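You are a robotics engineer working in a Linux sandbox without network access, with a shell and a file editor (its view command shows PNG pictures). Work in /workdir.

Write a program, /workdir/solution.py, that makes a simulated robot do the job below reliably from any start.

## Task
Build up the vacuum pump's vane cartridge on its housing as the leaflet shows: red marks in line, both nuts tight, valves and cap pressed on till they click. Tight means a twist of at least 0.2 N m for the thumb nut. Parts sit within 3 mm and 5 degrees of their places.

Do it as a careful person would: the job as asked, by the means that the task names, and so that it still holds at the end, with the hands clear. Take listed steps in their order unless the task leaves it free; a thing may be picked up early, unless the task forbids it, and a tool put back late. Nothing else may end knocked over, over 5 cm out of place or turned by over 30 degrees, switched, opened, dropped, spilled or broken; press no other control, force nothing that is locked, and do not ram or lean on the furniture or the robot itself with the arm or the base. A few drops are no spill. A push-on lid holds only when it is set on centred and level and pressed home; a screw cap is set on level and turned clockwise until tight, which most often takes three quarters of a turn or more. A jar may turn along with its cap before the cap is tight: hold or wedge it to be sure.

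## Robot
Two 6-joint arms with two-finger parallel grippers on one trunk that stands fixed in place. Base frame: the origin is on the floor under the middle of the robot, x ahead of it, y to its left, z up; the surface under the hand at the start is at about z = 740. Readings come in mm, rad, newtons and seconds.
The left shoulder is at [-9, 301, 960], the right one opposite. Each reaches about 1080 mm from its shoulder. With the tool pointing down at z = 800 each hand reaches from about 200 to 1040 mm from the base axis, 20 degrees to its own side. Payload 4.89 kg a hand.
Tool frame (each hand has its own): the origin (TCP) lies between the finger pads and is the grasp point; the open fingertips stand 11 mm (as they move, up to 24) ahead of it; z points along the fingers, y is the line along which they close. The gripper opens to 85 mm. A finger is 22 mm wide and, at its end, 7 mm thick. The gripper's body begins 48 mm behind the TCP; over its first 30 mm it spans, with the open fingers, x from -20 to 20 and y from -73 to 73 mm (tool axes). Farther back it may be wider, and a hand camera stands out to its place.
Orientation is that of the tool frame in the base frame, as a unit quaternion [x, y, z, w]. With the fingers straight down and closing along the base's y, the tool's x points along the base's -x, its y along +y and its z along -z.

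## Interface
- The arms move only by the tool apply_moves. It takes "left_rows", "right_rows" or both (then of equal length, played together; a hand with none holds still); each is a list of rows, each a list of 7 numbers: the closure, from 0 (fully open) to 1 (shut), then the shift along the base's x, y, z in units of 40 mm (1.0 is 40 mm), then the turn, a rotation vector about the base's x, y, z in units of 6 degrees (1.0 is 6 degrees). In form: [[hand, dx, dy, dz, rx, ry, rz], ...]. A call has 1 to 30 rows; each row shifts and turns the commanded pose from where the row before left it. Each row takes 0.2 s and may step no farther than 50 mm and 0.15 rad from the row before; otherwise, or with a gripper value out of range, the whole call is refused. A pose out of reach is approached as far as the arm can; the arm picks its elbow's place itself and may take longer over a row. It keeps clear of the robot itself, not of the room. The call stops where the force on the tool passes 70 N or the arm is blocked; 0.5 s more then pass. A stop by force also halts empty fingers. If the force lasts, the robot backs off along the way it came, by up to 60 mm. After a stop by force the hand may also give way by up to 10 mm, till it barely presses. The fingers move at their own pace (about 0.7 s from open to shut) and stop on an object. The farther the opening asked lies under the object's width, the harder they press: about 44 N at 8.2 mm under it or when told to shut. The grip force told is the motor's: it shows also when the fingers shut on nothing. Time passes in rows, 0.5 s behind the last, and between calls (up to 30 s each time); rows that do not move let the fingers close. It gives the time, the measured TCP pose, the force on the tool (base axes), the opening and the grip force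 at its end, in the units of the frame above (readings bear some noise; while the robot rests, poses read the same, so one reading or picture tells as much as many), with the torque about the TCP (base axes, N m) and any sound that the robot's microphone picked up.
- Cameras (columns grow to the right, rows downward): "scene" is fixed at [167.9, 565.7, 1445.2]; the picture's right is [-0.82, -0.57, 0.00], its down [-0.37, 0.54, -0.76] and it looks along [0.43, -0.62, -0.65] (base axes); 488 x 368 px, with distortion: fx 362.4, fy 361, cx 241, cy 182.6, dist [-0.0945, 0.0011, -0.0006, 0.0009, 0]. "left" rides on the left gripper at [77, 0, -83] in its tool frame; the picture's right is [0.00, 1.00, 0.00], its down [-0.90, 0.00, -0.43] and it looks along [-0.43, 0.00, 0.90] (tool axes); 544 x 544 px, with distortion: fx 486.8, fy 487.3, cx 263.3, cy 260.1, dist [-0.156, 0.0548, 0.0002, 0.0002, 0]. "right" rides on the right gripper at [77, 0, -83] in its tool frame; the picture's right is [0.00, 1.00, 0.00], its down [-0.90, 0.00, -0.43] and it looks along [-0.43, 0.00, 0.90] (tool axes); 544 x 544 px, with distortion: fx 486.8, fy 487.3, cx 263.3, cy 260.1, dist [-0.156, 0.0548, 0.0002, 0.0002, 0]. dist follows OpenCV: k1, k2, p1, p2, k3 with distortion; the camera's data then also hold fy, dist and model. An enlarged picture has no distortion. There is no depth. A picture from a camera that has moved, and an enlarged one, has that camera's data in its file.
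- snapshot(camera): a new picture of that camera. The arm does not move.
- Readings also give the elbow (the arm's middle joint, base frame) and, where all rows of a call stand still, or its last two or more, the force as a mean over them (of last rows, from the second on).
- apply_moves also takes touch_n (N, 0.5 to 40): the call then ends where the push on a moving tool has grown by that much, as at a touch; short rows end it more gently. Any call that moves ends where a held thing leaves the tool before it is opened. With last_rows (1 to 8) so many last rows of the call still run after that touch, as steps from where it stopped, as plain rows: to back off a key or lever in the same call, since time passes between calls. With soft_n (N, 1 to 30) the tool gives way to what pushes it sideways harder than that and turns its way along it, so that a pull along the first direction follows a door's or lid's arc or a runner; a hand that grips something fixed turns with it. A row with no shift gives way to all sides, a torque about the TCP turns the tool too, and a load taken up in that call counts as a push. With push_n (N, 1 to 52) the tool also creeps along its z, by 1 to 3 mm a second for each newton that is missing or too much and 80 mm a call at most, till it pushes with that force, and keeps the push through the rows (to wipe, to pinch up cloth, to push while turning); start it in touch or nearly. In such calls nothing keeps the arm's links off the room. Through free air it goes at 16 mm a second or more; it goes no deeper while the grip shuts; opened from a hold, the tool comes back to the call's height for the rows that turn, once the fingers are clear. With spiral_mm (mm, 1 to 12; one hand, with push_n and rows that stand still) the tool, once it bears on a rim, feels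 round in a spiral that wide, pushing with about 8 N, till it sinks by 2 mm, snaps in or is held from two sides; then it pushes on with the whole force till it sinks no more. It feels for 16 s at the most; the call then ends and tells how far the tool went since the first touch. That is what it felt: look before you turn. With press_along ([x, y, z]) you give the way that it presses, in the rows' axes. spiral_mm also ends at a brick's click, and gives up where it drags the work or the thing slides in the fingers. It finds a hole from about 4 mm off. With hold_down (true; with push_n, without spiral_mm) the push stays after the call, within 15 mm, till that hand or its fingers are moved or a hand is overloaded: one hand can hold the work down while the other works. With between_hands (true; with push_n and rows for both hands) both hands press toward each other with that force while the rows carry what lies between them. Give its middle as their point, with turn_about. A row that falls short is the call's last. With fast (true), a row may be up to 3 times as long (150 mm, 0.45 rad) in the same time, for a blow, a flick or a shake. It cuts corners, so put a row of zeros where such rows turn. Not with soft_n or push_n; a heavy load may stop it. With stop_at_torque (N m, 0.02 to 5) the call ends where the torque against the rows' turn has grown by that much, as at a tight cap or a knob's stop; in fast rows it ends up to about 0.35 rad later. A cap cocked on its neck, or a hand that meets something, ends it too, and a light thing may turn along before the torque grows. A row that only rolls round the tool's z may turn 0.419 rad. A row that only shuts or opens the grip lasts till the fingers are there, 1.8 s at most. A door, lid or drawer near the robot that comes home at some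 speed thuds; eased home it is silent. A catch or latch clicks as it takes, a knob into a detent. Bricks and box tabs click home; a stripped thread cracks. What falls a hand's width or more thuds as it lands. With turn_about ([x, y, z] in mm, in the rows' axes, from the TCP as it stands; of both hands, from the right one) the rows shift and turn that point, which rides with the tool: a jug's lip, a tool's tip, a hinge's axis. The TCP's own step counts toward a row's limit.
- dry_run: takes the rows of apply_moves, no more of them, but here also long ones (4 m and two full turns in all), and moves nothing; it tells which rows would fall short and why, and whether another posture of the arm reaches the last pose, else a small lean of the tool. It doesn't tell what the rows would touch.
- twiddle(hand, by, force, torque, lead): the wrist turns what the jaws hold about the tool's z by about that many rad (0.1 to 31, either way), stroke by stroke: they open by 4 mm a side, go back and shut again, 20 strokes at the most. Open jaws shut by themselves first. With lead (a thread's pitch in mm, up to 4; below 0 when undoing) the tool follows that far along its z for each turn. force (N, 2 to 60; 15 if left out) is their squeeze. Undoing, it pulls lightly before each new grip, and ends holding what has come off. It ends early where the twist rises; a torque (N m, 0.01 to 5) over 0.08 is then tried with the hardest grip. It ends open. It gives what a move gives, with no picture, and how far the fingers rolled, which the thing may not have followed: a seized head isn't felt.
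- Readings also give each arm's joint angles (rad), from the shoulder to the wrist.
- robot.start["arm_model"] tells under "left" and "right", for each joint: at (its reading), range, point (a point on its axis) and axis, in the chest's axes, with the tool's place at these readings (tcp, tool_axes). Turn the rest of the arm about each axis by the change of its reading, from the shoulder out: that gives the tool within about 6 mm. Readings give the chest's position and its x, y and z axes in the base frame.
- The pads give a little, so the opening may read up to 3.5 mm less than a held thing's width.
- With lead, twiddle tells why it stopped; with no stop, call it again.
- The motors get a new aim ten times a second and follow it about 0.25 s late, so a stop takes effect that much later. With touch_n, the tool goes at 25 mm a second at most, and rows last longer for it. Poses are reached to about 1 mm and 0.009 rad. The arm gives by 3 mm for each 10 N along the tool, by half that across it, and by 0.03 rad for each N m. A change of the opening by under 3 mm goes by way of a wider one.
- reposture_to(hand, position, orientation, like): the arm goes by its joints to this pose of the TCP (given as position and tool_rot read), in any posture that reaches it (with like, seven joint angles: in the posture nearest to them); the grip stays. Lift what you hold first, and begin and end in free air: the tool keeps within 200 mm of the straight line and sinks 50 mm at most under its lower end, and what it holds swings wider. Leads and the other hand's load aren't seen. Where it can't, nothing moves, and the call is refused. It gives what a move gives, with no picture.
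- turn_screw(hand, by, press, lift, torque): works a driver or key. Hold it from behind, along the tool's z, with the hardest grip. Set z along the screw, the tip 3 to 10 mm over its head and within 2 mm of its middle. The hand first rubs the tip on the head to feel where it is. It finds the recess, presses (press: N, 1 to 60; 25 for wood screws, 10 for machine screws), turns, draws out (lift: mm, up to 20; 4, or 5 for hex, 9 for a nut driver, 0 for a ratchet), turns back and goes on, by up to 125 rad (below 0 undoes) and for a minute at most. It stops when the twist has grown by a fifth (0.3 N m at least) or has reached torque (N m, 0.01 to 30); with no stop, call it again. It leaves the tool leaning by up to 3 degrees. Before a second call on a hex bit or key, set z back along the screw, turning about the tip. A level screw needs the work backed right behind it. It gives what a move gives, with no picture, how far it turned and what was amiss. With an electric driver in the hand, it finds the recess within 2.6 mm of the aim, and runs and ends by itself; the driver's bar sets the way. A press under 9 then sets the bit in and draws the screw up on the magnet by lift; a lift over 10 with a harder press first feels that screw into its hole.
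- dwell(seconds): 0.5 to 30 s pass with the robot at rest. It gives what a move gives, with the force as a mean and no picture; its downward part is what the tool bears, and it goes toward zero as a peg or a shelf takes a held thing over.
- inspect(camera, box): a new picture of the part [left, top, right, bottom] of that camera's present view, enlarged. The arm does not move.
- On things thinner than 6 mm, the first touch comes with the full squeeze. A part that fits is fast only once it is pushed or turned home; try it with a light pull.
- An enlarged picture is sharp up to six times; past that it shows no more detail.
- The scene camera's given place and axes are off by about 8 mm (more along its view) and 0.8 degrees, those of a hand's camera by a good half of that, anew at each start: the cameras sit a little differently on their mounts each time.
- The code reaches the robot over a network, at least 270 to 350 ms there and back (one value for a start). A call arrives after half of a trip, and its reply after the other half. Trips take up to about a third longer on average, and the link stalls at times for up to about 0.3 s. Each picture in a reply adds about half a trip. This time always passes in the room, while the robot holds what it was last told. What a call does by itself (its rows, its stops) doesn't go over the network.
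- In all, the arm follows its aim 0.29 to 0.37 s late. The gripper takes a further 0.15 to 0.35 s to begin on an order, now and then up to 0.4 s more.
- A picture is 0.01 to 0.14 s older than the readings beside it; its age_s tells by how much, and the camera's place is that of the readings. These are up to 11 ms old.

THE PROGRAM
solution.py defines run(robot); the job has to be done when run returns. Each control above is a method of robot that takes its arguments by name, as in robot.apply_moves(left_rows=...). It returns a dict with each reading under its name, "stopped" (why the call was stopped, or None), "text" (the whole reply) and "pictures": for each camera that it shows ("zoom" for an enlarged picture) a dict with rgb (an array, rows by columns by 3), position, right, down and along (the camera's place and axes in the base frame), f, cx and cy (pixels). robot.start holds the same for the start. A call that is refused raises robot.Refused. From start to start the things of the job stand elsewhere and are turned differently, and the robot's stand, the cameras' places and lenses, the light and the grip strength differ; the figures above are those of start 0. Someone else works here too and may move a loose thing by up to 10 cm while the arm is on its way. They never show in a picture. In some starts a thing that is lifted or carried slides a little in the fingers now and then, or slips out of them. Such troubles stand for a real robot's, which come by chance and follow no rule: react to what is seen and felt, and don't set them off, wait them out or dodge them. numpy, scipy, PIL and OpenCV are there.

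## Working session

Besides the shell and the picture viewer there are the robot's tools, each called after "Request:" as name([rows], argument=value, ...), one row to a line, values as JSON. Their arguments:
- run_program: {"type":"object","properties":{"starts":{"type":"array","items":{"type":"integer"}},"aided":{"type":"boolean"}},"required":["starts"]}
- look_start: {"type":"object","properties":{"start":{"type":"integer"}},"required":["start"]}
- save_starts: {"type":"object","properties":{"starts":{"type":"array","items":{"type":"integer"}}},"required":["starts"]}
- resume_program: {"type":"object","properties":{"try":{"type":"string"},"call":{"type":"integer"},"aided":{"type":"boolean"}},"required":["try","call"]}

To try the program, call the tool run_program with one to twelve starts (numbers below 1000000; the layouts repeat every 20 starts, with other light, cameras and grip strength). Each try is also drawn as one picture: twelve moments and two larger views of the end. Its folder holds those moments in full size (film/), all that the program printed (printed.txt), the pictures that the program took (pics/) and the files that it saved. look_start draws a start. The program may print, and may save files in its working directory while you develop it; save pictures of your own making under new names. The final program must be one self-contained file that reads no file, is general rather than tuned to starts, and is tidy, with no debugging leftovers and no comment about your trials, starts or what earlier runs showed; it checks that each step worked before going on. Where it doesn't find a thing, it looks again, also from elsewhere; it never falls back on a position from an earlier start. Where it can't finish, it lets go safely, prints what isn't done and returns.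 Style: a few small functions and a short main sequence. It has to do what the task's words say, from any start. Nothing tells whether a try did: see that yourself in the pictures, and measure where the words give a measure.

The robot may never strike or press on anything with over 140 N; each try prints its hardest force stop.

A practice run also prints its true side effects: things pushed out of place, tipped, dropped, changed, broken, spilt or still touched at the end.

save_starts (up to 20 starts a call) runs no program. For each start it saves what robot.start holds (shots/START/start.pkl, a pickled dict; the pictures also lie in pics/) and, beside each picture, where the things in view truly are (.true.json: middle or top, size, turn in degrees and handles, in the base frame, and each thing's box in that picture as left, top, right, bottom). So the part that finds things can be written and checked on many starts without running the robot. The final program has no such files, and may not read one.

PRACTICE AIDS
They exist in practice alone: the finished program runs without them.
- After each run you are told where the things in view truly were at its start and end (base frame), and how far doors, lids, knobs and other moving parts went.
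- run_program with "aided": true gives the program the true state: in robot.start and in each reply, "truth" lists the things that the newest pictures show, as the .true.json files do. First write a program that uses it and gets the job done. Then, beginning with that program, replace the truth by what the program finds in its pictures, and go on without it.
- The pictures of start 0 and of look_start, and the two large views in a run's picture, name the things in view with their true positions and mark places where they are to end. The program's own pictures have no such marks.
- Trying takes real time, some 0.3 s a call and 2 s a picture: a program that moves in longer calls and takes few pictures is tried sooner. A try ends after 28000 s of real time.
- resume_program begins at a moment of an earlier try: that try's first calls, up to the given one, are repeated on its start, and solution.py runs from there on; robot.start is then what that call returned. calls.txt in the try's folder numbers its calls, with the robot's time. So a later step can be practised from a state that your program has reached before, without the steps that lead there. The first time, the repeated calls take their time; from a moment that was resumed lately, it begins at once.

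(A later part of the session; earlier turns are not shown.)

```bash
cd /workdir && cat src/d_arm.py src/e_plan.py
```

```text
# ---------------------------------------------------------------- the arms

DOWN = pose(pitch=180)
FULL_OPENING = 85.3
WRIST_BACK, WRIST_INSET, WRIST_LINK, FOREARM_OFFSET, ARM_REACH = 242.0, 134.0, 100.0, 127.0, 822.0
STILL = [0.0] * 6


def tip_ahead(opening):
    """How far the fingertips stand ahead of the TCP; they swing on links as they close."""
    return np.sqrt(57.5 ** 2 - (37 - (FULL_OPENING - opening) / 2) ** 2) - 33.3


def raised(matrix, height):
    return nudged(matrix, height * UP)


def aimed(point, distance, yaw, pitch=0.0, aside=0.0):
    """The tool pose from which the camera looks at a point."""
    return pose(*point, yaw, pitch) @ DOWN @ pose(pitch=-25.5) @ pose(0, aside, -distance, yaw=90) @ inverse(MOUNT)


class Arm:
    def __init__(self, robot, side):
        self.robot, self.side, self.camera = robot, side, Camera()
        self.lens = robot.start["pictures"][side]
        self.outward = 1 if side == "left" else -1
        self.base = np.add(robot.start["arm_model"][side]["point"][0], robot.start["chest position"])
        self.rest = pose(450, 370 * self.outward, 1080) @ DOWN
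        self.opening, self.clicks = FULL_OPENING, 0
        self.housing = None  # the housing's pose as this arm's camera sees it
        self.held = None     # the grip on the part in the fingers
        self.note(robot.start)

    def note(self, reply):
        self.tool = pose(*reply[self.side + "_position"])
        self.tool[:3, :3] = Rotation.from_quat(reply[self.side + "_tool_rot"]).as_matrix()
        self.width = reply[self.side + "_width"]
        self.clicks += any(sound in reply["text"] for sound in ("snap", "click"))
        return reply

    # ---- what the arm can do

    def wrist(self, tool):
        """The wrist's centre, the way its link points, and the way across the arm's plane."""
        centre = apply(tool, -WRIST_BACK * UP)
        x, y, _ = centre - self.base
        angle = np.arctan2(y, x) + self.outward * np.arcsin(min(1, WRIST_INSET / np.hypot(x, y)))
        across = np.array([-np.sin(angle), np.cos(angle), 0])
        link = np.cross(tool[:3, 2], across)
        return centre, link / np.linalg.norm(link), across

    def twist(self, tool):
        """How far the last joint is turned from its middle."""
        x, y, _ = self.wrist(tool)[1] @ tool[:3, :3]
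        return np.degrees(np.arctan2(-y, -x))

    def joints(self, tool):
        """The middles of the three housings at the end of the forearm."""
        centre, link, across = self.wrist(tool)
        inner = centre - WRIST_LINK * link
        return np.array([centre, inner, inner + self.outward * FOREARM_OFFSET * across])

    def reaches(self, tool):
        span = np.sqrt(np.sum((self.joints(tool)[1] - self.base) ** 2) - WRIST_INSET ** 2)
        return 140 < span < ARM_REACH and abs(self.twist(tool)) < 160

    # ---- moving

    def rows(self, start, end, pace):
        """Rows along a straight line, turning the way round that the wrist can go."""
        turn = self.twist(end) - self.twist(start)
        turn += wrap(heading(end) - heading(start) - turn)
        lean = turn_between(start, pose(yaw=-turn) @ end)
        shift = end[:3, 3] - start[:3, 3]
        count = int(max(np.linalg.norm(shift) / pace, np.hypot(turn, np.linalg.norm(lean)) / 8.2)) + 1
        poses = [pose(yaw=turn * k / count) @ nudged(start, 0, lean * k / count) for k in range(count + 1)]
        return [[*shift / count / 40, *turn_between(a, b) / 6] for a, b in zip(poses, poses[1:])]

    def play(self, rows, **options):
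        """Run rows; only a guarded move may be stopped, and nothing held may get lost."""
        rows = [[float(v) for v in (1 - self.opening / FULL_OPENING, *row)] for row in rows]
        for first in range(0, len(rows), 30):
            reply = self.note(self.robot.apply_moves(**{self.side + "_rows": rows[first:first + 30]}, **options))
            if self.held and not self.held.fits(self.width):
                name, self.held = self.held.kind.name, None
                raise Trouble(f"the {name} has left the fingers")
            if reply["stopped"] and not options:
                raise Trouble(f"the {self.side} arm {reply['stopped']}")
            if reply["stopped"]:
                break
        return reply

    def move(self, *poses, pace=45.0, **options):
        """Go through poses, with a pause at each corner so that it is not cut."""
        rows, start = [], self.tool
        for end in poses:
            if end is poses[-1] or not np.allclose(start, end, rtol=0, atol=[0.02, 0.02, 0.02, 3]):
                rows += self.rows(start, end, pace) + [STILL] * (not options)
                start = end
        return self.play(rows, **options)

    def settle(self, tool, point, tolerance):
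        """Correct the pose till a point of the tool's frame stands at its place."""
        for _ in range(4):
            error = apply(tool, point) - apply(self.tool, point)
            askew = np.linalg.norm(turn_between(self.tool, tool)) > 0.55
            if np.linalg.norm(error * [1, 1, 0.5]) < tolerance and not askew:
                break
            self.play(self.rows(self.tool, tool if askew else nudged(self.tool, error), 45))

    def lower(self, z, touch):
        """Go straight down till the TCP is at a height or the push has grown by touch newtons."""
        return self.move(raised(self.tool, min(z - self.tool[2, 3], -1.0)), pace=3, touch_n=touch)

    def wiggle(self, centre, radius, twist):
        """Push down lightly while going to and fro across a spot, each time in a new direction."""
        share = np.linspace(0, 1, 29)
        way = radius * np.sin(7 * np.pi * share) * np.exp(1j * np.pi * share)
        path = np.c_[centre[0] + way.real, centre[1] + way.imag, twist * np.sin(4 * np.pi * share)]
        steps = np.diff(path, axis=0, prepend=[[*self.tool[:2, 3], 0]])
        return self.play([[x / 40, y / 40, 0, 0, 0, yaw / 6] for x, y, yaw in steps], push_n=5, press_along=[0, 0, -1])

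    def set_fingers(self, opening):
        self.held, self.opening = None, float(np.clip(opening, 0, FULL_OPENING))
        self.play([STILL])

    # ---- looking

    def snapshot(self):
        return self.camera.view(self.robot.snapshot(camera=self.side)["pictures"][self.side], self.tool[:3, 3])

    def close_up(self, point, radius):
        """An enlarged picture of what lies within a radius of a point."""
        lens, local = self.lens, apply(inverse(self.tool @ MOUNT @ self.camera.error), point)
        flat = local[:2] / local[2]
        half = np.clip(lens["f"] * radius / local[2], 46, 270)
        middle = flat * (1 + lens["dist"][0] * flat @ flat) * lens["f"] + [lens["cx"], lens["cy"]]
        middle = np.clip(middle, half, len(lens["rgb"]) - half)
        reply = self.robot.inspect(camera=self.side, box=[float(v) for v in (*middle - half, *middle + half)])
        return self.camera.view(reply["pictures"]["zoom"], self.tool[:3, 3])


# ---------------------------------------------------------------- planning grips

BODY = np.array([(100.0, 0, -87), (-55, 0, -86), (48, 0, -190), (-48, 0, -190)])


@dataclass(eq=False)
class Step:
    """A place for a part, in the housing's frame."""
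    kind: Kind
    x: float
    y: float
    z: float
    gates: tuple          # the heights at which the part meets something that guides it
    surface: float = None  # the height that the fingertips must stay over
    finish: str = ""
    period: float = None  # the turn after which the part is right again; 0 for any turn
    gap: float = 5.0      # how far the fingers open to let go

    def __post_init__(self):
        self.surface = self.z if self.surface is None else self.surface
        self.period = self.kind.period if self.period is None else self.period


def box_points(xs, ys, zs, spacing):
    """Points on the leading face and the two x faces of a box in the tool's frame."""
    x, y, z = (np.linspace(*ends, int(abs(ends[1] - ends[0]) / step) + 2)
               for ends, step in ((xs, spacing), (ys, spacing), (zs, 2 * spacing)))
    return np.vstack([np.stack(np.meshgrid(*axes), -1).reshape(-1, 3) for axes in ((x, y, zs[:1]), (xs, y, z))])


@lru_cache(maxsize=30)
def hand_points(held, opened):
    """The room that the hand takes as its fingers go from one opening to a wider one."""
    tip, inner, outer = tip_ahead(held), held / 2, opened / 2
    spread = 65 + 12 * opened / FULL_OPENING
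    finger = np.vstack([box_points((-11, 11), (inner, outer + 7), (tip, tip - 7), 3),
                        box_points((-11, 11), (inner, outer + 12.5), (tip - 6, tip - 41), 4),
                        box_points((-15, 15), (inner, outer + 33), (tip - 41, tip - 60), 4),
                        box_points((-17.5, 17.5), (min(inner, 9), spread), (tip - 63, -51), 5),
                        box_points((-20, 20), (0, spread), (-51, -106), 10)])
    barrel = [outline(r, r, r, 20)[0] + z * UP for r, z in ((38, -106), (45, -140), (48, -190))]
    return np.vstack([finger, finger * [1, -1, 1], *barrel, box_points((40, 100), (-18, 18), (-87, -125), 12),
                      box_points((-55, -30), (-18, 18), (-86, -125), 12)])


def clearances(arm, tools, points, solids):
    """How much room the hand and the forearm's end have at some poses near one another, up to 6 mm."""
    points, joints = np.array([apply(tool, points) for tool in tools]), np.array([arm.joints(tool) for tool in tools])
    room, lowest, span = np.full(len(tools), 6.0), points[..., 2].min(0), 150 + 3 * max(map(leaning, tools))
    for solid in solids:
        room = np.minimum(room, distance_from(solid, joints).min(1) - 62)
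        if distance_from(solid, apply(tools[0], -20 * UP)) < span:
            room = np.minimum(room, distance_from(solid, points[:, lowest < top_of(solid) + 6]).min(1, initial=6.0))
    return room


def standing_out(solids, z):
    """The solids that rise over a surface which the hand is not going to pass."""
    return [solid for solid in solids if top_of(solid) > z + 1]


def in_reach(arm, tool):
    """Whether the arm gets to a pose from above, with its wrist and the hand's body off the bench."""
    lowest = min(apply(tool, BODY)[:, 2].min(), arm.joints(tool)[:, 2].min() - 62)
    return (lowest > arm.housing[2, 3] - HOUSING_HEIGHT + 10
            and arm.reaches(tool) and arm.reaches(raised(tool, max(0, 915 - tool[2, 3]))))


@dataclass(eq=False)
class Grip:
    """A way to hold a part: its pose in the tool's frame, its width, and the opening round it."""
    kind: Kind
    pose: np.ndarray
    width: float
    opened: float
    turned: "Grip" = None  # the same grip on the part as it is set down, if it is turned on the way

    @property
    def carried(self):
        return self.turned or self

    def tool(self, place):
        return place @ inverse(self.pose)

    def points(self, gap):
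        return hand_points(max(0, self.width - 2), self.width + gap)

    def fits(self, width):
        return max(1.5, self.width - 4) < width < self.width + 2

    def lift(self, depth):
        """How far over its seat the part is let go, if that lies so deep under a surface."""
        tips = apply(inverse(self.pose), [(x, 0, tip_ahead(self.width)) for x in (-11, 11)])
        return max(0.0, depth + 0.8 - tips[:, 2].min())

    def contact(self):
        """How much of the part's axis lies between the pads."""
        kind = self.kind.upright
        axis = apply(self.pose @ self.kind.turn, np.outer(np.arange(kind.neck + 1.5, kind.height - 1, 0.25), UP))
        return 0.25 * np.sum((abs(axis[:, 0]) < 11) & (abs(axis[:, 2] - tip_ahead(self.width) + 15) < 15))


def grip_of(kind, yaw, shift, gap, lean, bite):
    a, b, _, height = kind.size
    width = 2 * (a if yaw % 180 == 90 else b) * (bite > 0)
    lowest = (1.2 if height > 6 else 0.3) + 11 * np.sin(np.radians(abs(lean)))
    tips = pose(yaw=yaw) @ pose(shift, 0, max(height - bite, lowest), pitch=lean)
    return Grip(kind, inverse(tips @ DOWN @ pose(z=-tip_ahead(max(0, width - 2)))), width, width + gap)


def plain_grips(kind, exact):
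    """Batches of like grips that keep a part as it rests, with their costs; exact ones stand upright."""
    a, b, r, _ = kind.size
    reach = 7 if r == b else 9 if a < 20 else 18 if exact else 36
    shifts = [0] if kind is NUT and exact else np.linspace(-reach, reach, 19 if exact else 7)
    sides_ = [range(0, 360, 15)] if r == b else [(0, 180)] if exact or a > 20 else [(0, 180), (90, 270)]
    if kind.righted and kind.size[3] > 5 and r < b:
        shifts = [0]
    leans = [0] if exact or kind.height < 6 else [0, -12, 12, -22, 22, -30, 30]
    bites = [kind.bite] if exact or kind.righted else [kind.bite, 4.0]
    styles = [(1.8 * abs(shift) / reach + 0.1 * abs(lean) + 0.25 * (13 - gap) + 2 * (bite < kind.bite),
               yaws, (shift, gap, lean, bite))
              for yaws in sides_ for shift in shifts for gap in (13, 8, 5) for lean in leans for bite in bites]
    for cost, yaws, style in sorted(styles, key=lambda style: style[0]):
        yield cost, [grip_of(kind, yaw, *style) for yaw in yaws]


def turning_grip(kind, side, shift, gap, lean):
    """A grip that leans toward the end that is to come up, with the camera on one side or the other."""
    grip = grip_of(kind, 90 - 90 * side, side * shift, gap, side * lean, kind.bite)
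    return replace(grip, turned=replace(grip, kind=kind.righted, pose=grip.pose @ kind.turn @ inverse(kind.righted.turn)))


def turning_grips(kind):
    """Batches of like grips that give a fallen part a quarter turn, with their costs."""
    styles, drop = [], 0.7 if kind.upright in (TALL_VANE, SHORT_VANE) else 7
    for lean in (35, 42, 49, 55, 61):
        grips = {shift: turning_grip(kind, 1, shift, 0, lean) for shift in np.arange(-12, kind.size[0] + 15, 0.5)}
        worths = {shift: min(grip.contact(), 8) - 0.5 * grip.turned.lift(0) + 0.01 * shift
                  for shift, grip in grips.items() if grip.contact() > 2 and grip.turned.lift(0) < drop}
        if worths:
            shift = max(worths, key=worths.get)
            styles += [(0.25 * (13 - gap) + 0.05 * abs(lean - 45) + 0.4 * (8.6 - worths[shift]), side, shift, gap, lean)
                       for side in (1, -1) for gap in (13, 8, 5)]
    for cost, *style in sorted(styles):
        grip = turning_grip(kind, *style)
        yield cost, [replace(grip, pose=grip.pose @ pose(yaw=spin)) for spin in np.arange(0, 360, kind.period or 15)]


def best_setting(arm, grip, step, seat, solids):
    """Of the ways round that a held part may go to its seat, the roomiest: its room and pose."""
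    seats = [seat @ pose(yaw=turn) for turn in np.arange(0, 360, step.period or 10)]
    tools = {k: grip.tool(raised(seat, grip.lift(step.surface - step.z))) for k, seat in enumerate(seats)}
    tools = {k: tool for k, tool in tools.items() if in_reach(arm, tool)}
    if not tools:
        return -np.inf, None
    solids = standing_out(solids, seat[2, 3] + step.surface - step.z)
    room = clearances(arm, list(tools.values()), grip.points(step.gap), solids)
    best = np.argmax(np.minimum(room, 3) - [0.004 * abs(arm.twist(tool)) for tool in tools.values()])
    return room[best], seats[list(tools)[best]]


def best_grip(arm, part, batches, bench, step, seat):
    """The roomiest grip on a part that has room at the part's next seat too."""
    best, best_worth, settings = None, -np.inf, {}
    near, solids = bench.around(part), bench.obstacles(but=part)
    for cost, grips in batches:
        if 10 - cost < best_worth + 0.5:
            break
        grips = [grip for grip in grips if in_reach(arm, grip.tool(part.pose)) and grip.lift(part.sunk) < 0.6]
        if not grips:
            continue
        tools = [grip.tool(part.pose) for grip in grips]
        rooms = clearances(arm, tools, grips[0].points(grips[0].opened - grips[0].width), near)
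        for grip, tool, room in zip(grips, tools, rooms):
            key = tuple(np.round(grip.carried.pose[:3, 0 if step.period else 2:], 2).flat)
            if room > 1.2 and key not in settings:
                settings[key] = best_setting(arm, grip.carried, step, seat, solids)[0]
            if room > 1.2 and settings[key] > 0.2:
                worth = min(room, 5) + 2 * min(settings[key], 2.5) - cost - 0.004 * abs(arm.twist(tool))
                if worth > best_worth:
                    best, best_worth = grip, worth
    return best


def best_drag(arm, part, solids):
    """Where shut fingertips can bear on a part, and the shift that slides it into the open."""
    solids, border = standing_out(solids, part.pose[2, 3] - rise(part)), surround(part, -1, 0.5)
    level = pose(*apply(part.pose, part.size[3] * UP) - part.size[3] * UP, heading(part.pose))
    shifts = 45 * outline(1, 1, 1, 24)[1]
    paths = border + shifts[:, None, None] * np.linspace(0, 1, 7)[:, None, None]
    room = np.min([distance_outside(solid.size, apply(inverse(solid.pose), paths)).min(2) for solid in solids], axis=0)
    worths = np.minimum(room[:, -1], 40) + 20 * np.minimum(room.min(1) - room[0, 0], 0)
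    tips = [grip_of(part.kind, yaw, shift, 0, 0, 0).tool(level) for yaw in range(0, 360, 15) for shift in (0, -7, 7)]
    tools = [tip @ pose(y=side) for tip in tips if in_reach(arm, tip) for side in (0, -4, 4)]
    tools = [tool for tool in tools if clearances(arm, [tool], hand_points(0, 0), solids)[0] > 1]
    tools = sorted(tools, key=lambda tool: apart(tool, part.pose))[:40]
    for shift in shifts[np.argsort(-worths)[:4]] if tools else ():
        rooms = np.min([clearances(arm, [nudged(tool, share * shift) for tool in tools], hand_points(0, 0), solids)
                        for share in (0, 0.5, 1)], axis=0)
        best = np.argmax(np.minimum(rooms, 3) - [0.15 * apart(tool, part.pose) for tool in tools])
        if rooms[best] > 1:
            return tools[best], shift
    return None
```

```bash
cd /workdir && sed -n 1,260p src/f_job.py
```

```text
# ---------------------------------------------------------------- the job

STEPS = [
    Step(SEAL, 0, 0, -9, (SHAFT_TOP, 0), 0),
    Step(TALL_ROTOR, 0, 0, 0, (SHAFT_TOP,)),
    Step(TALL_STATOR, 0, 0, 0, (STUD_TOP,)),
    *[Step(TALL_VANE, x, 0, 0, (24,), 24) for x in (-14.4, 14.4)],
    Step(MIDDLE_PLATE, 0, 0, 24, (STUD_TOP,)),
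    Step(SHORT_ROTOR, 0, 0, 34, (SHAFT_TOP,)),
    Step(SHORT_STATOR, 0, 0, 34, (STUD_TOP,)),
    *[Step(SHORT_VANE, x, 0, 34, (50,), 50) for x in (-14.4, 14.4)],
    Step(COVER, 0, 0, 50, (STUD_TOP,)),
    *[Step(DOWEL, x, y, -11.8, (62,), 62) for x, y in DOWEL_HOLES],
    *[Step(COLLAR, x, y, 62, (STUD_TOP,)) for x, y in STUDS],
    *[Step(NUT, x, y, 72, (STUD_TOP,), finish="screw") for x, y in STUDS],
    Step(CAP, 0, 0, 62, (67,), finish="click"),
    *[Step(VALVE, x, y, 62, (68.3,), finish="click") for x, y in NIPPLES],
]

SURVEY = {"right": [(450, -170, 0, 10), (450, -370, -10, 10), (450, -370, -65, 0), (600, -370, -45, 0),
                    (730, -340, -15, 0), (610, -220, 0, 10), (760, -170, 0, 10), (760, -20, 0, 10)],
          "left": [(450, 250, 0, 10), (450, 40, 0, 10), (600, 90, 0, 10), (600, 280, 0, 10), (730, 210, 10, 0)]}
BENCH_HEIGHT = 740.0
ATTEMPTS = 12
SEATED = 2.2       # how far over its seat a part may seem to be when it is home
THREAD = 6.0       # how far over its seat a nut meets the thread
NUT_TORQUE, TIGHT = 0.35, 0.27  # N m: the twist asked for, and the least that is accepted


def survey_poses(arm, offset):
    return [pose(x - offset, y, 1080 - offset, yaw, pitch) @ DOWN for x, y, yaw, pitch in SURVEY[arm.side]]


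class Job:
    def __init__(self, robot):
        self.robot, self.arms = robot, [Arm(robot, "right"), Arm(robot, "left")]
        self.bench, self.arm, self.todo = None, self.arms[1], list(STEPS)
        self.site = self.arm.tool  # where a part was last taken from

    # ---- getting about

    def use(self, arm):
        """Send the other arm to its rest before this one works."""
        if self.arm is not arm:
            self.travel(self.arm.rest)
        self.arm = arm

    def above(self, tool):
        """The pose over this one at which the hand and its load clear the studs."""
        hang = max(25, np.linalg.norm(self.arm.held.pose[:3, 3])) if self.arm.held else 25
        return raised(tool, max(0, self.bench.housing[2, 3] + STUD_TOP + 14 + hang - tool[2, 3]))

    def refuge(self, tool):
        """The nearest upright pose at which the hand may turn, clear of the leaflet and the wall."""
        x, y, z = tool[:3, 3]
        x, y = min(x, self.bench.housing[0, 3] + 40 + 0.5 * (z - 900)), max(y, self.bench.walls[1].pose[1, 3] + 320)
        return pose(x, y, z, self.arm.twist(tool) - self.arm.twist(pose(x, y, z) @ DOWN)) @ DOWN

    def travel(self, goal):
        arm = self.arm
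        if self.bench is None:
            return arm.move(goal)
        start, end = self.above(arm.tool), self.above(goal)
        if apart(start, end) < 15 and np.linalg.norm(turn_between(start, end)) < 10:
            return arm.move(goal)
        return arm.move(start, self.refuge(start), self.refuge(end), end, goal)

    def look_from(self, arm, tool):
        self.use(arm)
        arm.opening = FULL_OPENING
        self.travel(tool)
        return arm.snapshot()

    # ---- finding things

    def calibrate(self, guess):
        """Look at the housing from several sides, to learn its pose and the camera's mount."""
        arm, point, views = self.arm, guess[:3, 3], []
        ahead = -arm.twist(pose(*point) @ DOWN)
        level = [pose(*point + 130 * UP, ahead + turn) @ DOWN for turn in (-80, 80)]
        for tool in (aimed(point, 250, ahead, 12), level[0], aimed(point, 250, ahead, -20, 55),
                     aimed(point, 250, ahead, -20, -55), level[1]):
            arm.move(tool)
            views.append(arm.close_up(point + 10 * UP, 85))
        found = calibrate(views, guess)
        say(arm.side, "housing", found.pose[:3, 3], heading(found.pose), found.score)
        if found.score < 0.5:
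            raise Trouble(f"the {arm.side} camera does not make out the housing")
        arm.housing = found.pose
        return views

    def map_bench(self, offset):
        right, left = self.arms
        views = [self.look_from(right, tool) for tool in survey_poses(right, offset)]
        found = strongest([part for view in views for part in housings(view, BENCH_HEIGHT)])
        if not found:
            raise Trouble("the housing is not in sight")
        close = self.calibrate(found[0].pose)
        views += [self.look_from(left, tool) for tool in survey_poses(left, offset)]
        close += self.calibrate(right.housing)
        self.bench = Bench(right.housing, views)
        for view in views + close:
            self.bench.observe(view, self.wanted())
        for view in close:
            if self.lacks(SHORT_VANE):
                self.bench.search_top(view, self.bench.flange, [SHORT_VANE])
        say("parts", [(p.kind.name, int(p.pose[0, 3]), int(p.pose[1, 3]), round(float(p.score), 2)) for p in self.bench.parts])

    def explore(self):
        """Map the bench; where that fails, once more from other places."""
        try:
            self.map_bench(0)
        except Trouble as trouble:
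            print(f"{trouble}; looking again")
            self.map_bench(40)

    def wanted(self):
        return [step.kind for step in self.todo]

    def nearest(self, point):
        """Take the arm into use that looks best at a point."""
        self.use(self.arms[int(point[1] > 100)])
        return self.arm

    def vantage(self, part, yaws, *tools):
        """Of some tool poses and those that look at a part from some sides, the first with a good view."""
        aims = [self.refuge(self.above(aimed(part.pose[:3, 3], 230, yaw))) for yaw in yaws]
        return max([*tools, *filter(self.arm.reaches, aims)], default=None,
                   key=lambda tool: min(0.7, self.bench.visible(part, tool)))

    def examine(self, part, radius):
        """See from three sides how a part lies that is thought to be within a radius of some pose."""
        arm, bench, views = self.nearest(part.middle), self.bench, []
        for yaws in ((-90, -130, -50), (0, -25, 25), (90, 130, 50)):
            if (tool := self.vantage(part, yaws)) is not None:
                arm.opening = FULL_OPENING
                self.travel(tool)
                views.append(arm.close_up(part.middle, max(part.size[0], part.size[3] / 2) + radius + 10))
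        seen = bench.make_out(views, part.kind.upright, part.middle, radius, part) if views else replace(part, score=0)
        say("examined", part.kind.name, part.middle, radius, seen.kind.size[3], seen.middle, round(leaning(seen.pose)), seen.score, views=views, parts=[seen], ctx=(self, part, radius))
        bench.forget(part, doubt=seen.score < 0.5)
        if seen.score >= 0.5:
            bench.keep([seen := replace(seen, score=max(seen.score, 0.7))])
        return seen if seen in bench.parts else None

    def lookouts(self, kind):
        """Arms and poses to look from: round the hand and its last pick, at unknown things, everywhere."""
        unknown = [thing.pose for thing in self.bench.clutter if thing.pose[1, 3] < 340
                   and abs(max(thing.size[:2]) - max(kind.size[0], kind.height / 2)) < 12]
        spots = [(self.arm.tool, (0,)), (self.site, (0, 80, -80)), *[(spot, (0,)) for spot in unknown],
                 (self.bench.housing, (0, 80, -80))]
        for spot, yaws in spots:
            arm = self.nearest(spot[:3, 3])
            yield from ((arm, self.refuge(aimed([*spot[:2, 3], self.bench.z], 350, yaw))) for yaw in yaws)
        for offset in (0, 40):
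            for arm in sorted(self.arms, key=lambda arm: arm is not self.arm):
                yield from ((arm, tool) for tool in survey_poses(arm, offset))

    def search(self, view, kind):
        """Go over a picture for a kind in any posture, enlarging the fixtures and what has its colour."""
        arm, bench, clues = self.arm, self.bench, []
        bench.upset.add(kind)
        bench.observe(view, self.wanted())
        say("search", kind.name, [(p.kind.size, p.pose[:3, 3].round(), round(float(p.score), 2)) for p in bench.parts_of(kind)], np.array(bench.clues(view, kind)).round().tolist(), view=view, parts=bench.parts)
        for spot in bench.clues(view, kind) * self.lacks(kind):
            clues += bench.clues(arm.close_up(spot, max(kind.size[0], kind.height / 2) + 22), kind)[:1]
        for fixture, supports in ((bench.rack, [bench.rack]), (bench.flange, [bench.flange, bench.top()])):
            if self.lacks(kind) and not clues and bench.in_view(view, fixture):
                close = arm.close_up(apply(fixture.pose, 25 * UP), fixture.size[0] + 25)
                for support in supports:
                    bench.search_top(close, support, [kind, *FALLEN.get(kind, [])])
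                bench.keep(bench.racked_pins(close) * (kind is DOWEL))
                say("search", kind.name, [(p.kind.size, p.pose[:3, 3].round(), round(float(p.score), 2)) for p in bench.parts_of(kind)], view=close, parts=bench.parts)
        shape = FALLEN[kind][0] if kind is DOWEL else kind
        for spot in clues:
            if self.lacks(kind):
                self.examine(Part(shape, pose(*spot - shape.height / 2 * UP)), 8 + shape.size[0] / 2)

    def lacks(self, kind):
        return len(self.bench.parts_of(kind)) < self.wanted().count(kind)

    def locate(self, kind):
        """The next part of a kind to take; if too few are known, they are searched for first."""
        bench, lookouts = self.bench, self.lookouts(kind)
        while self.lacks(kind) and (lookout := next(lookouts, None)):
            self.search(self.look_from(*lookout), kind)
        if not bench.parts_of(kind):
            raise Missing(f"no {kind.name} can be found")
        return max(bench.parts_of(kind), key=lambda part: part.score + overlap(part, bench.top()))

    # ---- planning

    def seat(self, arm, step):
        """A step's pose as an arm sees it; the vanes go where their rotor's slots are."""
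        frame = self.bench.rotor if step.kind in (TALL_VANE, SHORT_VANE) and step.gates else np.eye(4)
        return arm.housing @ frame @ pose(step.x, step.y, step.z)

    def asides(self, kind, part=None):
        """Places in the open where a part can be set down, to be gripped anew."""
        bench = self.bench
        if kind is DOWEL:
            spots = [apply(inverse(bench.housing), pin.pose[:3, 3]) for pin in bench.pins()
                     if not any(overlap(pin, other) for other in bench.parts)]
            return [Step(kind, x, y, z, (z + SLEEVE_DEPTH,), z + SLEEVE_DEPTH) for x, y, z in spots]
        return [Step(kind, x, y, -HOUSING_HEIGHT, (), period=180 * bool(kind.righted), gap=12)
                for x, y in bench.free_spots(kind, part)]

    def plan(self, part, step):
        """An arm, a grip and where it takes the part: to its place if possible, else a stage nearer."""
        kind, ways = part.kind, [(partial(plain_grips, part.kind, False), self.asides(part.kind, part))]
        if kind.righted:
            ways.insert(0, (partial(turning_grips, kind), [step] * (step.kind is DOWEL) + self.asides(kind.righted, part)))
        elif not part.tilted:
            ways.insert(0, (partial(plain_grips, kind, True), [step]))
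        arms = sorted(self.arms, key=lambda arm: np.linalg.norm(part.pose[:3, 3] - arm.base) + 130 * (arm.side == "left"))
        for batches, goals in ways:
            for goal, arm in product(goals, arms):
                if grip := best_grip(arm, part, batches(), self.bench, goal, self.seat(arm, goal)):
                    return arm, grip, goal
        return min(arms, key=lambda arm: not in_reach(arm, raised(pose(*part.pose[:3, 3]) @ DOWN, 40))), None, None

    # ---- taking a part

    def revisit(self, part, step):
        """A part as it lies now, since it may have been moved or knocked over; None if it is gone."""
        if step.kind in self.bench.upset and not part.sunk:
            return self.examine(part, 8)
        arm, grip, _ = self.plan(part, step)
        self.use(arm)
        upright = grip and leaning(grip.pose) < 5
        hover = self.above(grip.tool(part.pose)) if upright else self.refuge(self.above(aimed(part.pose[:3, 3], 230, 0)))
        self.bench.observe(self.look_from(arm, hover), self.wanted())
        return min(self.bench.parts_of(step.kind), key=lambda other: apart(other.pose, part.pose), default=None)

    def fetch(self, step):
        """Take up a part for a step; gives where it is to go, or None if it had to be freed first."""
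        part = self.revisit(self.locate(step.kind), step)
        if part is None:
            raise Trouble(f"the {step.kind.name} is no longer there")
        arm, grip, goal = self.plan(part, step)
        say("plan", part.kind.size, part.pose[:3, 3], heading(part.pose), arm.side, grip and ("turn" if grip.turned else "plain"), "direct" if goal is step else goal and (goal.x, goal.y))
        self.use(arm)
        self.site = part.pose
        if grip:
            self.pick(part, grip)
        else:
            self.drag(part)
        return goal

    def look_closely(self, part, *tools):
        """A part's exact pose, seen from a given pose or a better one; a fallen part's is known already."""
        arm, kind = self.arm, part.kind
        guess = raised(part.pose, arm.housing[2, 3] - self.bench.housing[2, 3])
        if kind.righted or part.tilted:
            return guess
        tool = self.vantage(part, (0, 45, -45, 90, -90, 130, -130), *tools)
        if not any(tool is given for given in tools):
            arm.opening = FULL_OPENING
```

```bash
cd /workdir && sed -n 260,520p src/f_job.py; cat dev/debug.py dev/harness.py; cat dev/lib.py
```

```text
            arm.opening = FULL_OPENING
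        self.travel(tool)
        view = arm.close_up(apply(guess, max(0.7 * kind.height, kind.height - 12) * UP), kind.size[0] + 16)
        seen = refind(view, kind.above(max(part.sunk - 1, kind.height - 36)), guess, 4, 6 if kind.period else 0)
        say("look", kind.name, kind.size[3], arm.side, part.pose[:3, 3], seen.pose[:3, 3] - guess[:3, 3], seen.score, view=view, parts=[seen])
        for family in FAMILIES[:2]:
            if kind in family:
                rival = identify(view, sorted(family, key=lambda other: other is not kind), seen.pose)
                if rival.score > max(0.5, seen.score + 0.1):
                    self.bench.forget(part)
                    self.bench.keep([rival])
                    raise Trouble(f"the {kind.name} is not as it seemed to be")
        if seen.score < 0.42:
            self.bench.forget(part, doubt=True)
            raise Trouble(f"the {kind.name} is not where it seemed to be")
        return seen.pose

    def pick(self, part, grip):
        arm, kind = self.arm, part.kind
        clear = kind.height + 3 - apply(inverse(grip.pose), [(x, 0, 24) for x in (-11, 11)])[:, 2].min()
        gap, pads, arm.opening = grip.opened - grip.width, 20 * UP, grip.opened
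        place = self.look_closely(part, raised(grip.tool(part.pose), clear + 18))
        tool, over = grip.tool(place), grip.tool(place @ pose(z=clear))
        if arm.opening != grip.opened or kind.righted or part.tilted:
            arm.opening = grip.opened
            self.travel(raised(over, 18))
        room = min(clearances(arm, [tool], grip.points(gap), self.bench.around(part))[0], gap / 2)
        arm.settle(over, pads, np.clip(room - 2, 0.7, 20))
        arm.move(raised(tool, -2 * (kind.height < 6)), pace=4, touch_n=5)
        if arm.tool[2, 3] - tool[2, 3] > 2.5:
            self.bench.bumps += [post(pose(*apply(arm.tool, (0, side * (grip.opened / 2 + 3), 24))), 0, 0, 3, 0) for side in (-1, 1)]
            raise Trouble(f"the fingers met something beside the {kind.name}")
        if kind.height > 6:
            arm.settle(tool, pads, 0.8 if abs(grip.pose[0, 3]) > 2 or kind.bite < 7 else 1.6)
        slip = apply(inverse(arm.tool) @ tool, pads) - pads
        self.bench.forget(part)
        arm.set_fingers(grip.width - 10)
        say("gripped", arm.width, "room", room, "grip", grip.pose[:3, 3], round(leaning(grip.pose)), grip.opened, "slip", slip)
        if not grip.fits(arm.width):
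            raise Trouble(f"the fingers missed the {kind.name}")
        arm.held = replace(grip.carried, pose=nudged(grip.carried.pose, slip * [1, 0, 1]))

    def drag(self, part):
        """Slide a part that is too hemmed in to grip out into the open."""
        arm = self.arm
        way = best_drag(arm, part, self.bench.obstacles(but=part))
        if way is None:
            self.bench.forget(part, doubt=True)
            raise Trouble(f"there is no room to take the {part.kind.name}")
        tool, shift = way
        say("drag", part.kind.name, part.pose[:3, 3], tool[:3, 3], shift)
        tool = nudged(tool, self.look_closely(part)[:3, 3] - part.pose[:3, 3])
        self.bench.forget(part)
        arm.opening = 0.0
        self.travel(raised(tool, 30))
        arm.settle(raised(tool, 16), 20 * UP, 0.8)
        arm.lower(tool[2, 3] - 3, 3)
        arm.move(nudged(arm.tool, shift), pace=3, push_n=6)
        say("dragged", arm.tool[:3, 3] - tool[:3, 3])
        arm.move(self.above(arm.tool))

    # ---- setting a part on

    def measure_grip(self):
        """See how the part sits in the fingers, for it may have slid."""
        arm, grip = self.arm, self.arm.held
        kind, swing = grip.kind, 2.0 if grip.kind is DOWEL else 0.5
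        view = arm.close_up(apply(arm.tool @ grip.pose, kind.height / 2 * UP), max(kind.size[0], kind.height / 2.5) + 14)
        expected, pads = view.tool @ grip.pose, apply(inverse(grip.pose), 20 * UP)
        steady = fit([view], kind, expected, (0.4, 0.3, 0.3, swing / 2, swing, 0.4), 1.5 * swing + 0.5, view.tool, pads)
        slid = max((fit([view], kind, raised(expected, -depth), (1, 0.3, 2, swing / 2, 2, 0.5), swing + 1, view.tool, pads)
                    for depth in (2, 4, 6, 8)), key=lambda part: part.score)
        seen = slid if slid.score > max(0.5, steady.score + 0.12) else steady
        say("in hand", arm.width, *[w for p in (steady, slid) for w in ((inverse(view.tool) @ p.pose)[:3, 3] - grip.pose[:3, 3], turn_between(grip.pose, inverse(view.tool) @ p.pose), p.score)], "SLID" * int(seen is slid), view=view, parts=[seen, Part(kind, expected)])
        if seen is slid or (kind is DOWEL and seen.score > 0.4):
            arm.held = replace(grip, pose=inverse(view.tool) @ seen.pose)

    def bring(self, step):
        """Carry the held part over its seat and line it up with what guides it; gives the seat."""
        arm = self.arm
        _, seat = best_setting(arm, arm.held, step, self.seat(arm, step), self.bench.obstacles())
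        if seat is None:
            raise Trouble(f"the place for the {step.kind.name} is out of reach")
        self.travel(self.above(arm.held.tool(seat)))
        self.measure_grip()
        if not step.gates:
            arm.move(arm.held.tool(raised(seat, 32)))
        for gate in step.gates:
            tool = arm.held.tool(raised(seat, gate + 3 - step.z))
            arm.move(tool, pace=5, touch_n=6)
            if arm.tool[2, 3] - tool[2, 3] > 3:
                say("stopped before gate", arm.tool[2, 3] - tool[2, 3])
                break
            arm.settle(tool, arm.held.pose[:3, 3], 0.65)
            say("off by", apply(arm.tool, arm.held.pose[:3, 3]) - apply(tool, arm.held.pose[:3, 3]), turn_between(tool, arm.tool))
        return seat

    def sink(self, step, seat):
        """Lower the held part, and wiggle it where it catches; gives how far it stays short."""
        arm = self.arm
        goal = arm.held.tool(raised(seat, arm.held.lift(step.surface - step.z) + THREAD * (step.finish == "screw")))
        arm.lower(goal[2, 3] - 2, 6)
        say("lowered", arm.tool[2, 3] - goal[2, 3])
        for radius, twist in ((1.6, 0), (2.4, 0.8), (3.2, 0.8)):
            if arm.tool[2, 3] - goal[2, 3] > SEATED and step.gates:
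                arm.wiggle(goal[:2, 3], radius, twist * bool(step.kind.period))
                say("wiggled", arm.tool[:3, 3] - goal[:3, 3], turn_between(goal, arm.tool))
        return arm.tool[2, 3] - goal[2, 3]

    def press(self, clicks):
        """Press the held part till it has clicked."""
        arm = self.arm
        for force in (22, 34, 46):
            if arm.clicks == clicks:
                arm.move(raised(arm.tool, -force / 3 - 3), pace=2, touch_n=force)
                say("pressed", force, arm.tool[2, 3], arm.clicks - clicks)
        return arm.clicks > clicks

    def screw(self):
        """Turn the held nut down till it is tight."""
        arm = self.arm
        for _ in range(4):
            reply = arm.note(self.robot.twiddle(hand=arm.side, by=31, force=15, torque=NUT_TORQUE, lead=1.0))
            arm.held, arm.opening = None, arm.width
            say("twiddled", arm.tool[2, 3], reply["stopped"], reply.get("fingers rolled"))
            if reply["stopped"]:
                slipped_at = re.search(r"about ([\d.]+) N m", reply["stopped"])
                return float(slipped_at[1]) > TIGHT if slipped_at else "rose to the torque" in reply["stopped"]
        return False

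    def tamp(self, seat):
        """Press the seal flush with the fingertips, as it may have cocked on its pocket's rim."""
        arm = self.arm
        arm.move(raised(arm.tool, 10))
        arm.set_fingers(16)
        flush = arm.housing[2, 3] + tip_ahead(16)
        arm.lower(flush - 2, 8)
        say("tamped", arm.tool[2, 3] - flush)
        if arm.tool[2, 3] > flush + 1.8:
            arm.wiggle(seat[:2, 3], 1.2, 0)
            say("wiggled", arm.tool[2, 3] - flush)

    def put(self, step):
        """Set the held part at a place and let go; tells whether it was felt to be home."""
        arm, clicks, entry = self.arm, self.arm.clicks, max(step.gates, default=step.z + 8)
        margin = 15 if step.kind is DOWEL else 3

        def caught():
            part = arm.tool @ arm.held.pose
            return apart(part, self.seat(arm, step)) < 4 and part[2, 3] - arm.housing[2, 3] < entry - margin

        for _ in range(3):
            seat = arm.tool @ arm.held.pose if caught() else self.bring(step)
            home = self.sink(step, raised(seat, self.seat(arm, step)[2, 3] - seat[2, 3])) < SEATED
            if home or (caught() and not step.finish):
                break
            arm.move(self.above(arm.tool))
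        else:
            raise Trouble(f"the {step.kind.name} will not go into its place")
        if step.finish:
            home = self.screw() if step.finish == "screw" else self.press(clicks)
        if arm.held:
            arm.set_fingers(arm.held.width + step.gap)
        if step is STEPS[0]:
            self.tamp(seat)
        arm.move(self.above(arm.tool))
        if step not in self.todo:
            place = raised(seat, self.bench.housing[2, 3] + step.z - seat[2, 3])
            self.bench.parts.append(Part(step.kind, place, 1.0, step.surface - step.z))
        return home

    # ---- checking

    def check(self, step, felt):
        """Look at a step's place; a part that is there but not home goes back on the map."""
        arm, bench, seat = self.arm, self.bench, self.seat(self.arm, step)
        arm.opening = FULL_OPENING
        self.travel(self.above(aimed(apply(arm.housing, 40 * UP), 190, 0, -6)))
        view = arm.close_up(apply(arm.housing, (step.z + min(step.kind.height, 74)) * UP), 62)
        seen = find_over(view, step.kind, seat, max(step.gates) - step.z + 2)
        height = seen.pose[2, 3] - seat[2, 3]
        say("check", step.kind.name, felt, (inverse(seat) @ seen.pose)[:3, 3], turn_between(seat, seen.pose)[2], seen.score, view=view, parts=[seen, Part(seen.kind, seat)])
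        there = seen.score > 0.5 and height > -SEATED and shows_colour(view, seen)
        proud = there and height > SEATED + 0.6
        if not proud and (shows_colour(view, Part(step.kind, seat)) if felt else there and not step.finish):
            bench.add(Part(step.kind, bench.housing @ inverse(arm.housing) @ seat))
            bench.watch_rotor(view, arm.housing)
            say("rotor", bench.rotor[:2, 3], heading(bench.rotor))
            return True
        if there:
            place = bench.housing @ inverse(arm.housing) @ seen.pose
            bench.parts.append(Part(step.kind, place, 1.0, max(0, step.surface - step.z - height)))
        return False

    def recover(self, step):
        """Get the hand clear and empty; tells whether the part has come to its place after all."""
        arm = self.arm
        say("recover", arm.tool[:3, 3], arm.width)
        if not arm.held:
            arm.set_fingers(max(arm.opening, arm.width + 5))
        arm.move(self.above(arm.tool))
        if arm.held:
            self.set_aside()
            return False
        return apart(arm.tool, self.bench.housing) < 70 and self.check(step, False)

    def set_aside(self):
        arm, solids = self.arm, self.bench.obstacles()
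        goals = self.asides(arm.held.kind)
        if not goals:
            raise Trouble(f"there is no place to set down the {arm.held.kind.name}")
        self.put(max(goals, key=lambda goal: min(3, best_setting(arm, arm.held, goal, self.seat(arm, goal), solids)[0])))

    def complete(self, step):
        """Do one step, with as many fresh tries as it takes, within reason."""
        troubled, self.bench.bumps, self.bench.doubts = False, [], []
        for _ in range(ATTEMPTS):
            try:
                if troubled and self.recover(step):
                    return
                troubled, goal = False, self.fetch(step)
                if goal is step and self.check(step, self.put(step)):
                    return
                if goal not in (step, None):
                    self.put(goal)
            except Trouble as trouble:
                print(trouble)
                self.bench.upset.add(step.kind)
                troubled = True
        raise Trouble(f"the {step.kind.name} could not be set in its place")

    def withdraw(self):
        """Set down whatever is still held and take the hand away."""
        with suppress(Trouble, self.robot.Refused):
            if self.arm.held:
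                self.set_aside()
        with suppress(Trouble, self.robot.Refused):
            self.travel(self.arm.rest)


def run(robot):
    job = Job(robot)
    try:
        job.explore()
        while job.todo:
            checkpoint(job)
            job.complete(job.todo[0])
            job.todo.pop(0)
    except (Trouble, Missing, robot.Refused) as reason:
        print(f"Stopped, as {reason}. Not done: {', '.join(kind.name for kind in job.wanted())}.")
    job.withdraw()


# ---- dev only
import pickle, time, re, traceback, sys, base64, zlib
np.set_printoptions(precision=2, suppress=True, linewidth=200)
_N, _CALLS, _T, _SPY = [0], [0], [0.0], []
_KINDS = [SEAL, TALL_ROTOR, SHORT_ROTOR, TALL_STATOR, SHORT_STATOR, TALL_VANE, SHORT_VANE, MIDDLE_PLATE, COVER, DOWEL, COLLAR, NUT, CAP, VALVE, HOUSING, RACK]
_KINDS += [f for k in _KINDS for f in FALLEN.get(k, [])]
def _kid(kind): return next(i for i, k in enumerate(_KINDS) if k.name == kind.name and k.size == kind.size and np.allclose(k.turn, kind.turn))
def say(*words, view=None, parts=(), views=(), ctx=None):
    tag = ""
    if ctx:
        job, part, radius = ctx; tag = f"[e{_CALLS[0]}]"
        pickle.dump(dict(bench={k: _pack(v) for k, v in vars(job.bench).items()}, part=_pack(part), index=next((i for i, p in enumerate(job.bench.parts) if p is part), None), radius=radius, seen=_pack(parts[0]), truth=_SPY[0].truth,
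                         views=[(v.picture, v.camera.error, v.camera.scale, v.camera.offset, v.camera.wood) for v in views]), open(f"e{_CALLS[0]:04d}.pkl", "wb"))
        tag += " T:" + str([(t["centre"], t.get("tilt")) for t in _SPY[0].truth or [] if t["name"] == words[1]])
    if view is not None:
        _N[0] += 1; tag = f"[v{_N[0]}]"
        im = view.rgb[..., ::-1].copy()
        for p in (parts if words[0] == "search" else parts[:1]):
            e = moved(p.kind.edges, p.pose); e = e[showing(e, view.pose[:3, 3])]
            for u in view.project(e[:, 0]):
                if abs(u).max() < 2000: cv2.circle(im, (int(u[0] * 8), int(u[1] * 8)), 6, (0, 255, 0), -1, cv2.LINE_AA, 3)
        cv2.imwrite(f"v{_N[0]:03d}.jpg", im)
        pickle.dump((words[0], view.picture, view.camera.error, view.camera.scale, view.camera.offset, view.camera.wood, [(_kid(p.kind), p.pose, p.score) for p in parts], _SPY[0].truth), open(f"v{_N[0]:03d}.pkl", "wb"))
        if _SPY[0].truth and words[0] in ("check", "search"):
            tag += " T:" + str([(t["centre"], t.get("tilt")) for t in _SPY[0].truth if t["name"] == words[1]])
    print(f"c{_CALLS[0]} {_T[0]:.0f}s", *[f"{w:.2f}" if isinstance(w, float) else w for w in words], tag, flush=True)
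_view_init = View.__init__
def _init(self, picture, camera):
    _view_init(self, picture, camera); self.picture = dict(picture)
View.__init__ = _init
def _pack(x):
    if isinstance(x, Part): return ("P", _kid(x.kind), x.pose, float(x.score), x.sunk)
    if isinstance(x, Solid): return ("S", x.pose, x.size)
    if isinstance(x, Grip): return ("G", _kid(x.kind), x.pose, x.width, x.opened)
    if isinstance(x, set): return ("K", [_kid(k) for k in x])
    if isinstance(x, list): return [_pack(v) for v in x]
    if isinstance(x, tuple) and isinstance(x[0], Kind): return ("D", _kid(x[0]), x[1])
    return x
def _unpack(x):
    if isinstance(x, list): return [_unpack(v) for v in x]
    if isinstance(x, tuple) and isinstance(x[0], str):
        return {"P": lambda k, *r: Part(_KINDS[k], *r), "S": Solid, "G": lambda k, *r: Grip(_KINDS[k], *r), "D": lambda k, at: (_KINDS[k], at), "K": lambda l: {_KINDS[k] for k in l}}[x[0]](*x[1:])
    return x
def checkpoint(job):
    state = dict(bench={k: _pack(v) for k, v in vars(job.bench).items()}, todo=len(job.todo), arm=job.arms.index(job.arm),
                 arms=[(dict(vars(a.camera), offsets=a.camera.offsets[-9:]), a.housing, a.opening, _pack(a.held), {k: (v if k != "rgb" else [0] * len(v)) for k, v in a.lens.items()}, a.base) for a in job.arms])
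    pickle.dump(state, open(f"state_{_CALLS[0]:04d}.pkl", "wb"))
    if job.todo and not job.arm.held: say("== step", len(STEPS) - len(job.todo), job.todo[0].kind.name)
def restore(job, state):
    job.bench = Bench.__new__(Bench); vars(job.bench).update({k: _unpack(v) for k, v in state["bench"].items()})
    job.todo, job.arm = STEPS[len(STEPS) - state["todo"]:], job.arms[state["arm"]]
    for a, (cam, a.housing, a.opening, held, a.lens, a.base) in zip(job.arms, state["arms"]):
        vars(a.camera).update(cam); a.held = _unpack(held)
class _Spy:
    def __init__(s, robot): s.r = robot; s.start = robot.start; s.Refused = robot.Refused; s.truth = None; _SPY.append(s)
    def __getattr__(s, name):
        def call(**a):
            _CALLS[0] += 1
            r = getattr(s.r, name)(**a)
            _T[0] = r.get("t", _T[0])
            heard = [(k, v) for k, v in r.items() if "sound" in k or "heard" in k]
            if (r.get("stopped") and "as much as was asked" not in r["stopped"]) or heard: say("  !", name, (r.get("stopped") or "")[:110], heard)
            if r.get("truth"): s.truth = r["truth"]
            return r
        return call
STATE = None
_run = run
def run(robot):
    t = time.process_time()
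    if STATE:
        robot.start["pictures"] = {"left": None, "right": None}
        def explore(job): restore(job, pickle.loads(zlib.decompress(base64.b64decode(STATE)))); resumed(job)
        Job.explore = explore
    try: _run(_Spy(robot))
    except Exception: traceback.print_exc(file=sys.stdout)
    say("cpu", time.process_time() - t)
    print("." * 1100)
def resumed(job): pass

# ---- dev only: drop parts on purpose and try to stand them up again
def _truth(name):
    return [(t["centre"], t.get("tilt")) for t in (_SPY[0].truth or []) if t["name"] == name]
def _drop(job, step, rng):
    arm = job.arm
    _, seat = best_setting(arm, arm.held, step, job.seat(arm, step), job.bench.obstacles())
    start, end = job.above(arm.tool), job.above(arm.held.tool(seat))
    rows, at = [], arm.tool
    for p in (start, job.refuge(start), job.refuge(end)):
        if not np.allclose(at, p, rtol=0, atol=[0.02, 0.02, 0.02, 3]): rows += arm.rows(at, p, 45) + [STILL]; at = p
    k = int(rng.integers(2 if step.kind is DOWEL else 1, 6)); rows = (rows + [STILL] * 10)[:k + 2] + [STILL] * 2
    g = [arm.opening] * k + [arm.held.width + 4] * 4
    arm.note(job.robot.apply_moves(**{arm.side + "_rows": [[float(v) for v in (1 - w / FULL_OPENING, *r)] for w, r in zip(g, rows)]}))
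    arm.held = None; say("DROPPED", step.kind.name, k, arm.tool[:3, 3])
def _run(robot):
    job = Job(robot); job.explore(); b = job.bench
    rng = np.random.default_rng(int(robot.start["left_position"][0] * 10))
    picks = list(rng.permutation(TESTS))
    for i in picks:
        if _T[0] > LIMIT: break
        step = STEPS[i]; checkpoint(job); say("== TEST", step.kind.name); t0 = _T[0]
        b.built = b.built[:1]
        b.bumps, b.doubts, b.upset = [], [], set()
        job.todo = [s for s in STEPS if s.kind is not step.kind] + [step] * max(1, len(b.parts_of(step.kind)))
        dropped, troubled, result, others = False, False, "FAILED", []
        _pick, _locate = Job.pick, Job.locate
        class Ready(Exception): pass
        def locate(self, kind):
            part = _locate(self, kind)
            mine = [p for p in b.parts_of(kind) if not any(overlap(p, o) for o in others)]
            if dropped and not mine: raise Missing("only its sibling is found")
            return max(mine, key=lambda p: p.score) if dropped else part
        def pick(self, part, grip):
            if dropped and grip.carried.kind is step.kind and not grip.turned and (leaning(grip.pose) < 1 and not part.tilted):
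                self.arm.opening = grip.opened; tool = grip.tool(part.pose)
                self.look_closely(part, raised(tool, part.kind.bite + 21)); raise Ready()
            _pick(self, part, grip)
        Job.pick, Job.locate = pick, locate
        for attempt in range(10):
            try:
                if _T[0] - t0 > 450 or _T[0] > LIMIT + 250: result = "TIMEOUT"; break
                if troubled:
                    if not job.arm.held: job.arm.set_fingers(max(job.arm.opening, job.arm.width + 5))
                    job.arm.move(job.above(job.arm.tool))
                    if job.arm.held: job.set_aside()
                troubled = False
                goal = job.fetch(step)
                if goal and not dropped:
                    others = list(b.parts_of(step.kind)); _drop(job, goal, rng); dropped = troubled = True; b.upset.add(step.kind)
                elif goal is step: say("could go in directly"); job.set_aside()
                elif goal: job.put(goal)
            except Ready: result = "OK"; break
            except Trouble as trouble:
                print(trouble); troubled = True; b.upset.add(step.kind)
            except Missing as trouble:
                result = "MISSING"; break
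            except Exception:
                traceback.print_exc(file=sys.stdout); result = "CRASH"; break
        Job.pick, Job.locate = _pick, _locate
        say("RESULT", step.kind.name, result, int(_T[0] - t0), _truth(step.kind.name))
        try:
            if job.arm.held: job.set_aside()
            job.arm.move(job.above(job.arm.tool))
        except Trouble as trouble: print(trouble)
    job.withdraw()
TESTS, LIMIT = [3, 3, 8, 8, 11, 11, 15, 17, 18, 18], 850
import glob,pickle,json,sys,time
sys.path.insert(0,'/workdir/dev')
from mont import mont
for _f in sorted(glob.glob('/workdir/src/*.py'))+['/workdir/dev/debug.py']: exec(compile(open(_f).read(),_f,'exec'))
def say(*a,**k): pass
def draw(view,parts,label=True):
    im=view.rgb[...,::-1].copy()
    for p in parts:
        e=moved(p.kind.edges,p.pose); e=e[showing(e,view.pose[:3,3])]
        for u in view.project(e[:,0]):
            if abs(u).max()<3000: cv2.circle(im,(int(u[0]*8),int(u[1]*8)),4,(0,255,0),-1,cv2.LINE_AA,3)
        u=view.project(p.pose[:3,3])
        if label and abs(u).max()<3000: cv2.putText(im,f'{p.kind.name[:9]} {p.score:.2f}',(int(u[0])+8,int(u[1])-8),0,.4,(0,0,255),1)
    return im
def survey_log(d):
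    L=pickle.load(open(d+'/log.pkl','rb')); C={'left':Camera(),'right':Camera()}
    for p in L: p['v']=C[p['h']].view(p,p['tool'][0])
    T={(t['name'],*t['centre']):t for p in L if p.get('truth') for t in p['truth']}
    return L,C,list(T.values())
def calibrated_log(d,close=False):
    L,C,T=survey_log(d); c=pickle.load(open('/workdir/dev/cal.pkl','rb'))[d]
    for h in C: C[h].error,C[h].scale=c[h][:2]
    if close: return [p['v'] for p in L if p['tag']!='survey']
    return [p['v'] for p in L if p['tag']=='survey'],T,c['H']
KINDS={k.name:k for k in _KINDS if not k.righted}
def loadv(f):
    label,pic,err,scale,off,wood,parts=pickle.load(open(f,'rb'))[:7]
    c=Camera(); c.error,c.scale,c.offset,c.wood=err,scale,off,wood
    return label,View(pic,c),[Part(KINDS[n] if isinstance(n,str) else _KINDS[n],p,s) for n,p,s in parts]
class FakeRobot:
    class Refused(Exception): pass
    def __init__(s,k=0): s.start=pickle.load(open(f'/workdir/shots/{k}/start.pkl','rb'))
def load_job(f):
    j=Job(FakeRobot()); restore(j,pickle.load(open(f,'rb'))); return j
def loadpic(f):
    p=json.load(open(f[:-4]+'.json')); p['rgb']=cv2.imread(f)[...,::-1].copy(); return p
def replay_views(d):
    fs=[f for f in sorted(glob.glob(d+'/pics/*.png')) if not f.split('/')[-1].startswith('000')][:23]
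    C=[Camera(),Camera()]
    return [View(loadpic(f),C[i>=13]) for i,f in enumerate(fs)]
def truth_of(k):
    import os
    T={}
    for f in glob.glob(f'/workdir/shots/{k%20}/pics/*.true.json'):
        j=json.load(open(f))
        for t in (j if isinstance(j,list) else j.get('things',[])): T[(t['name'],*t['centre'])]=t
    return list(T.values())
```

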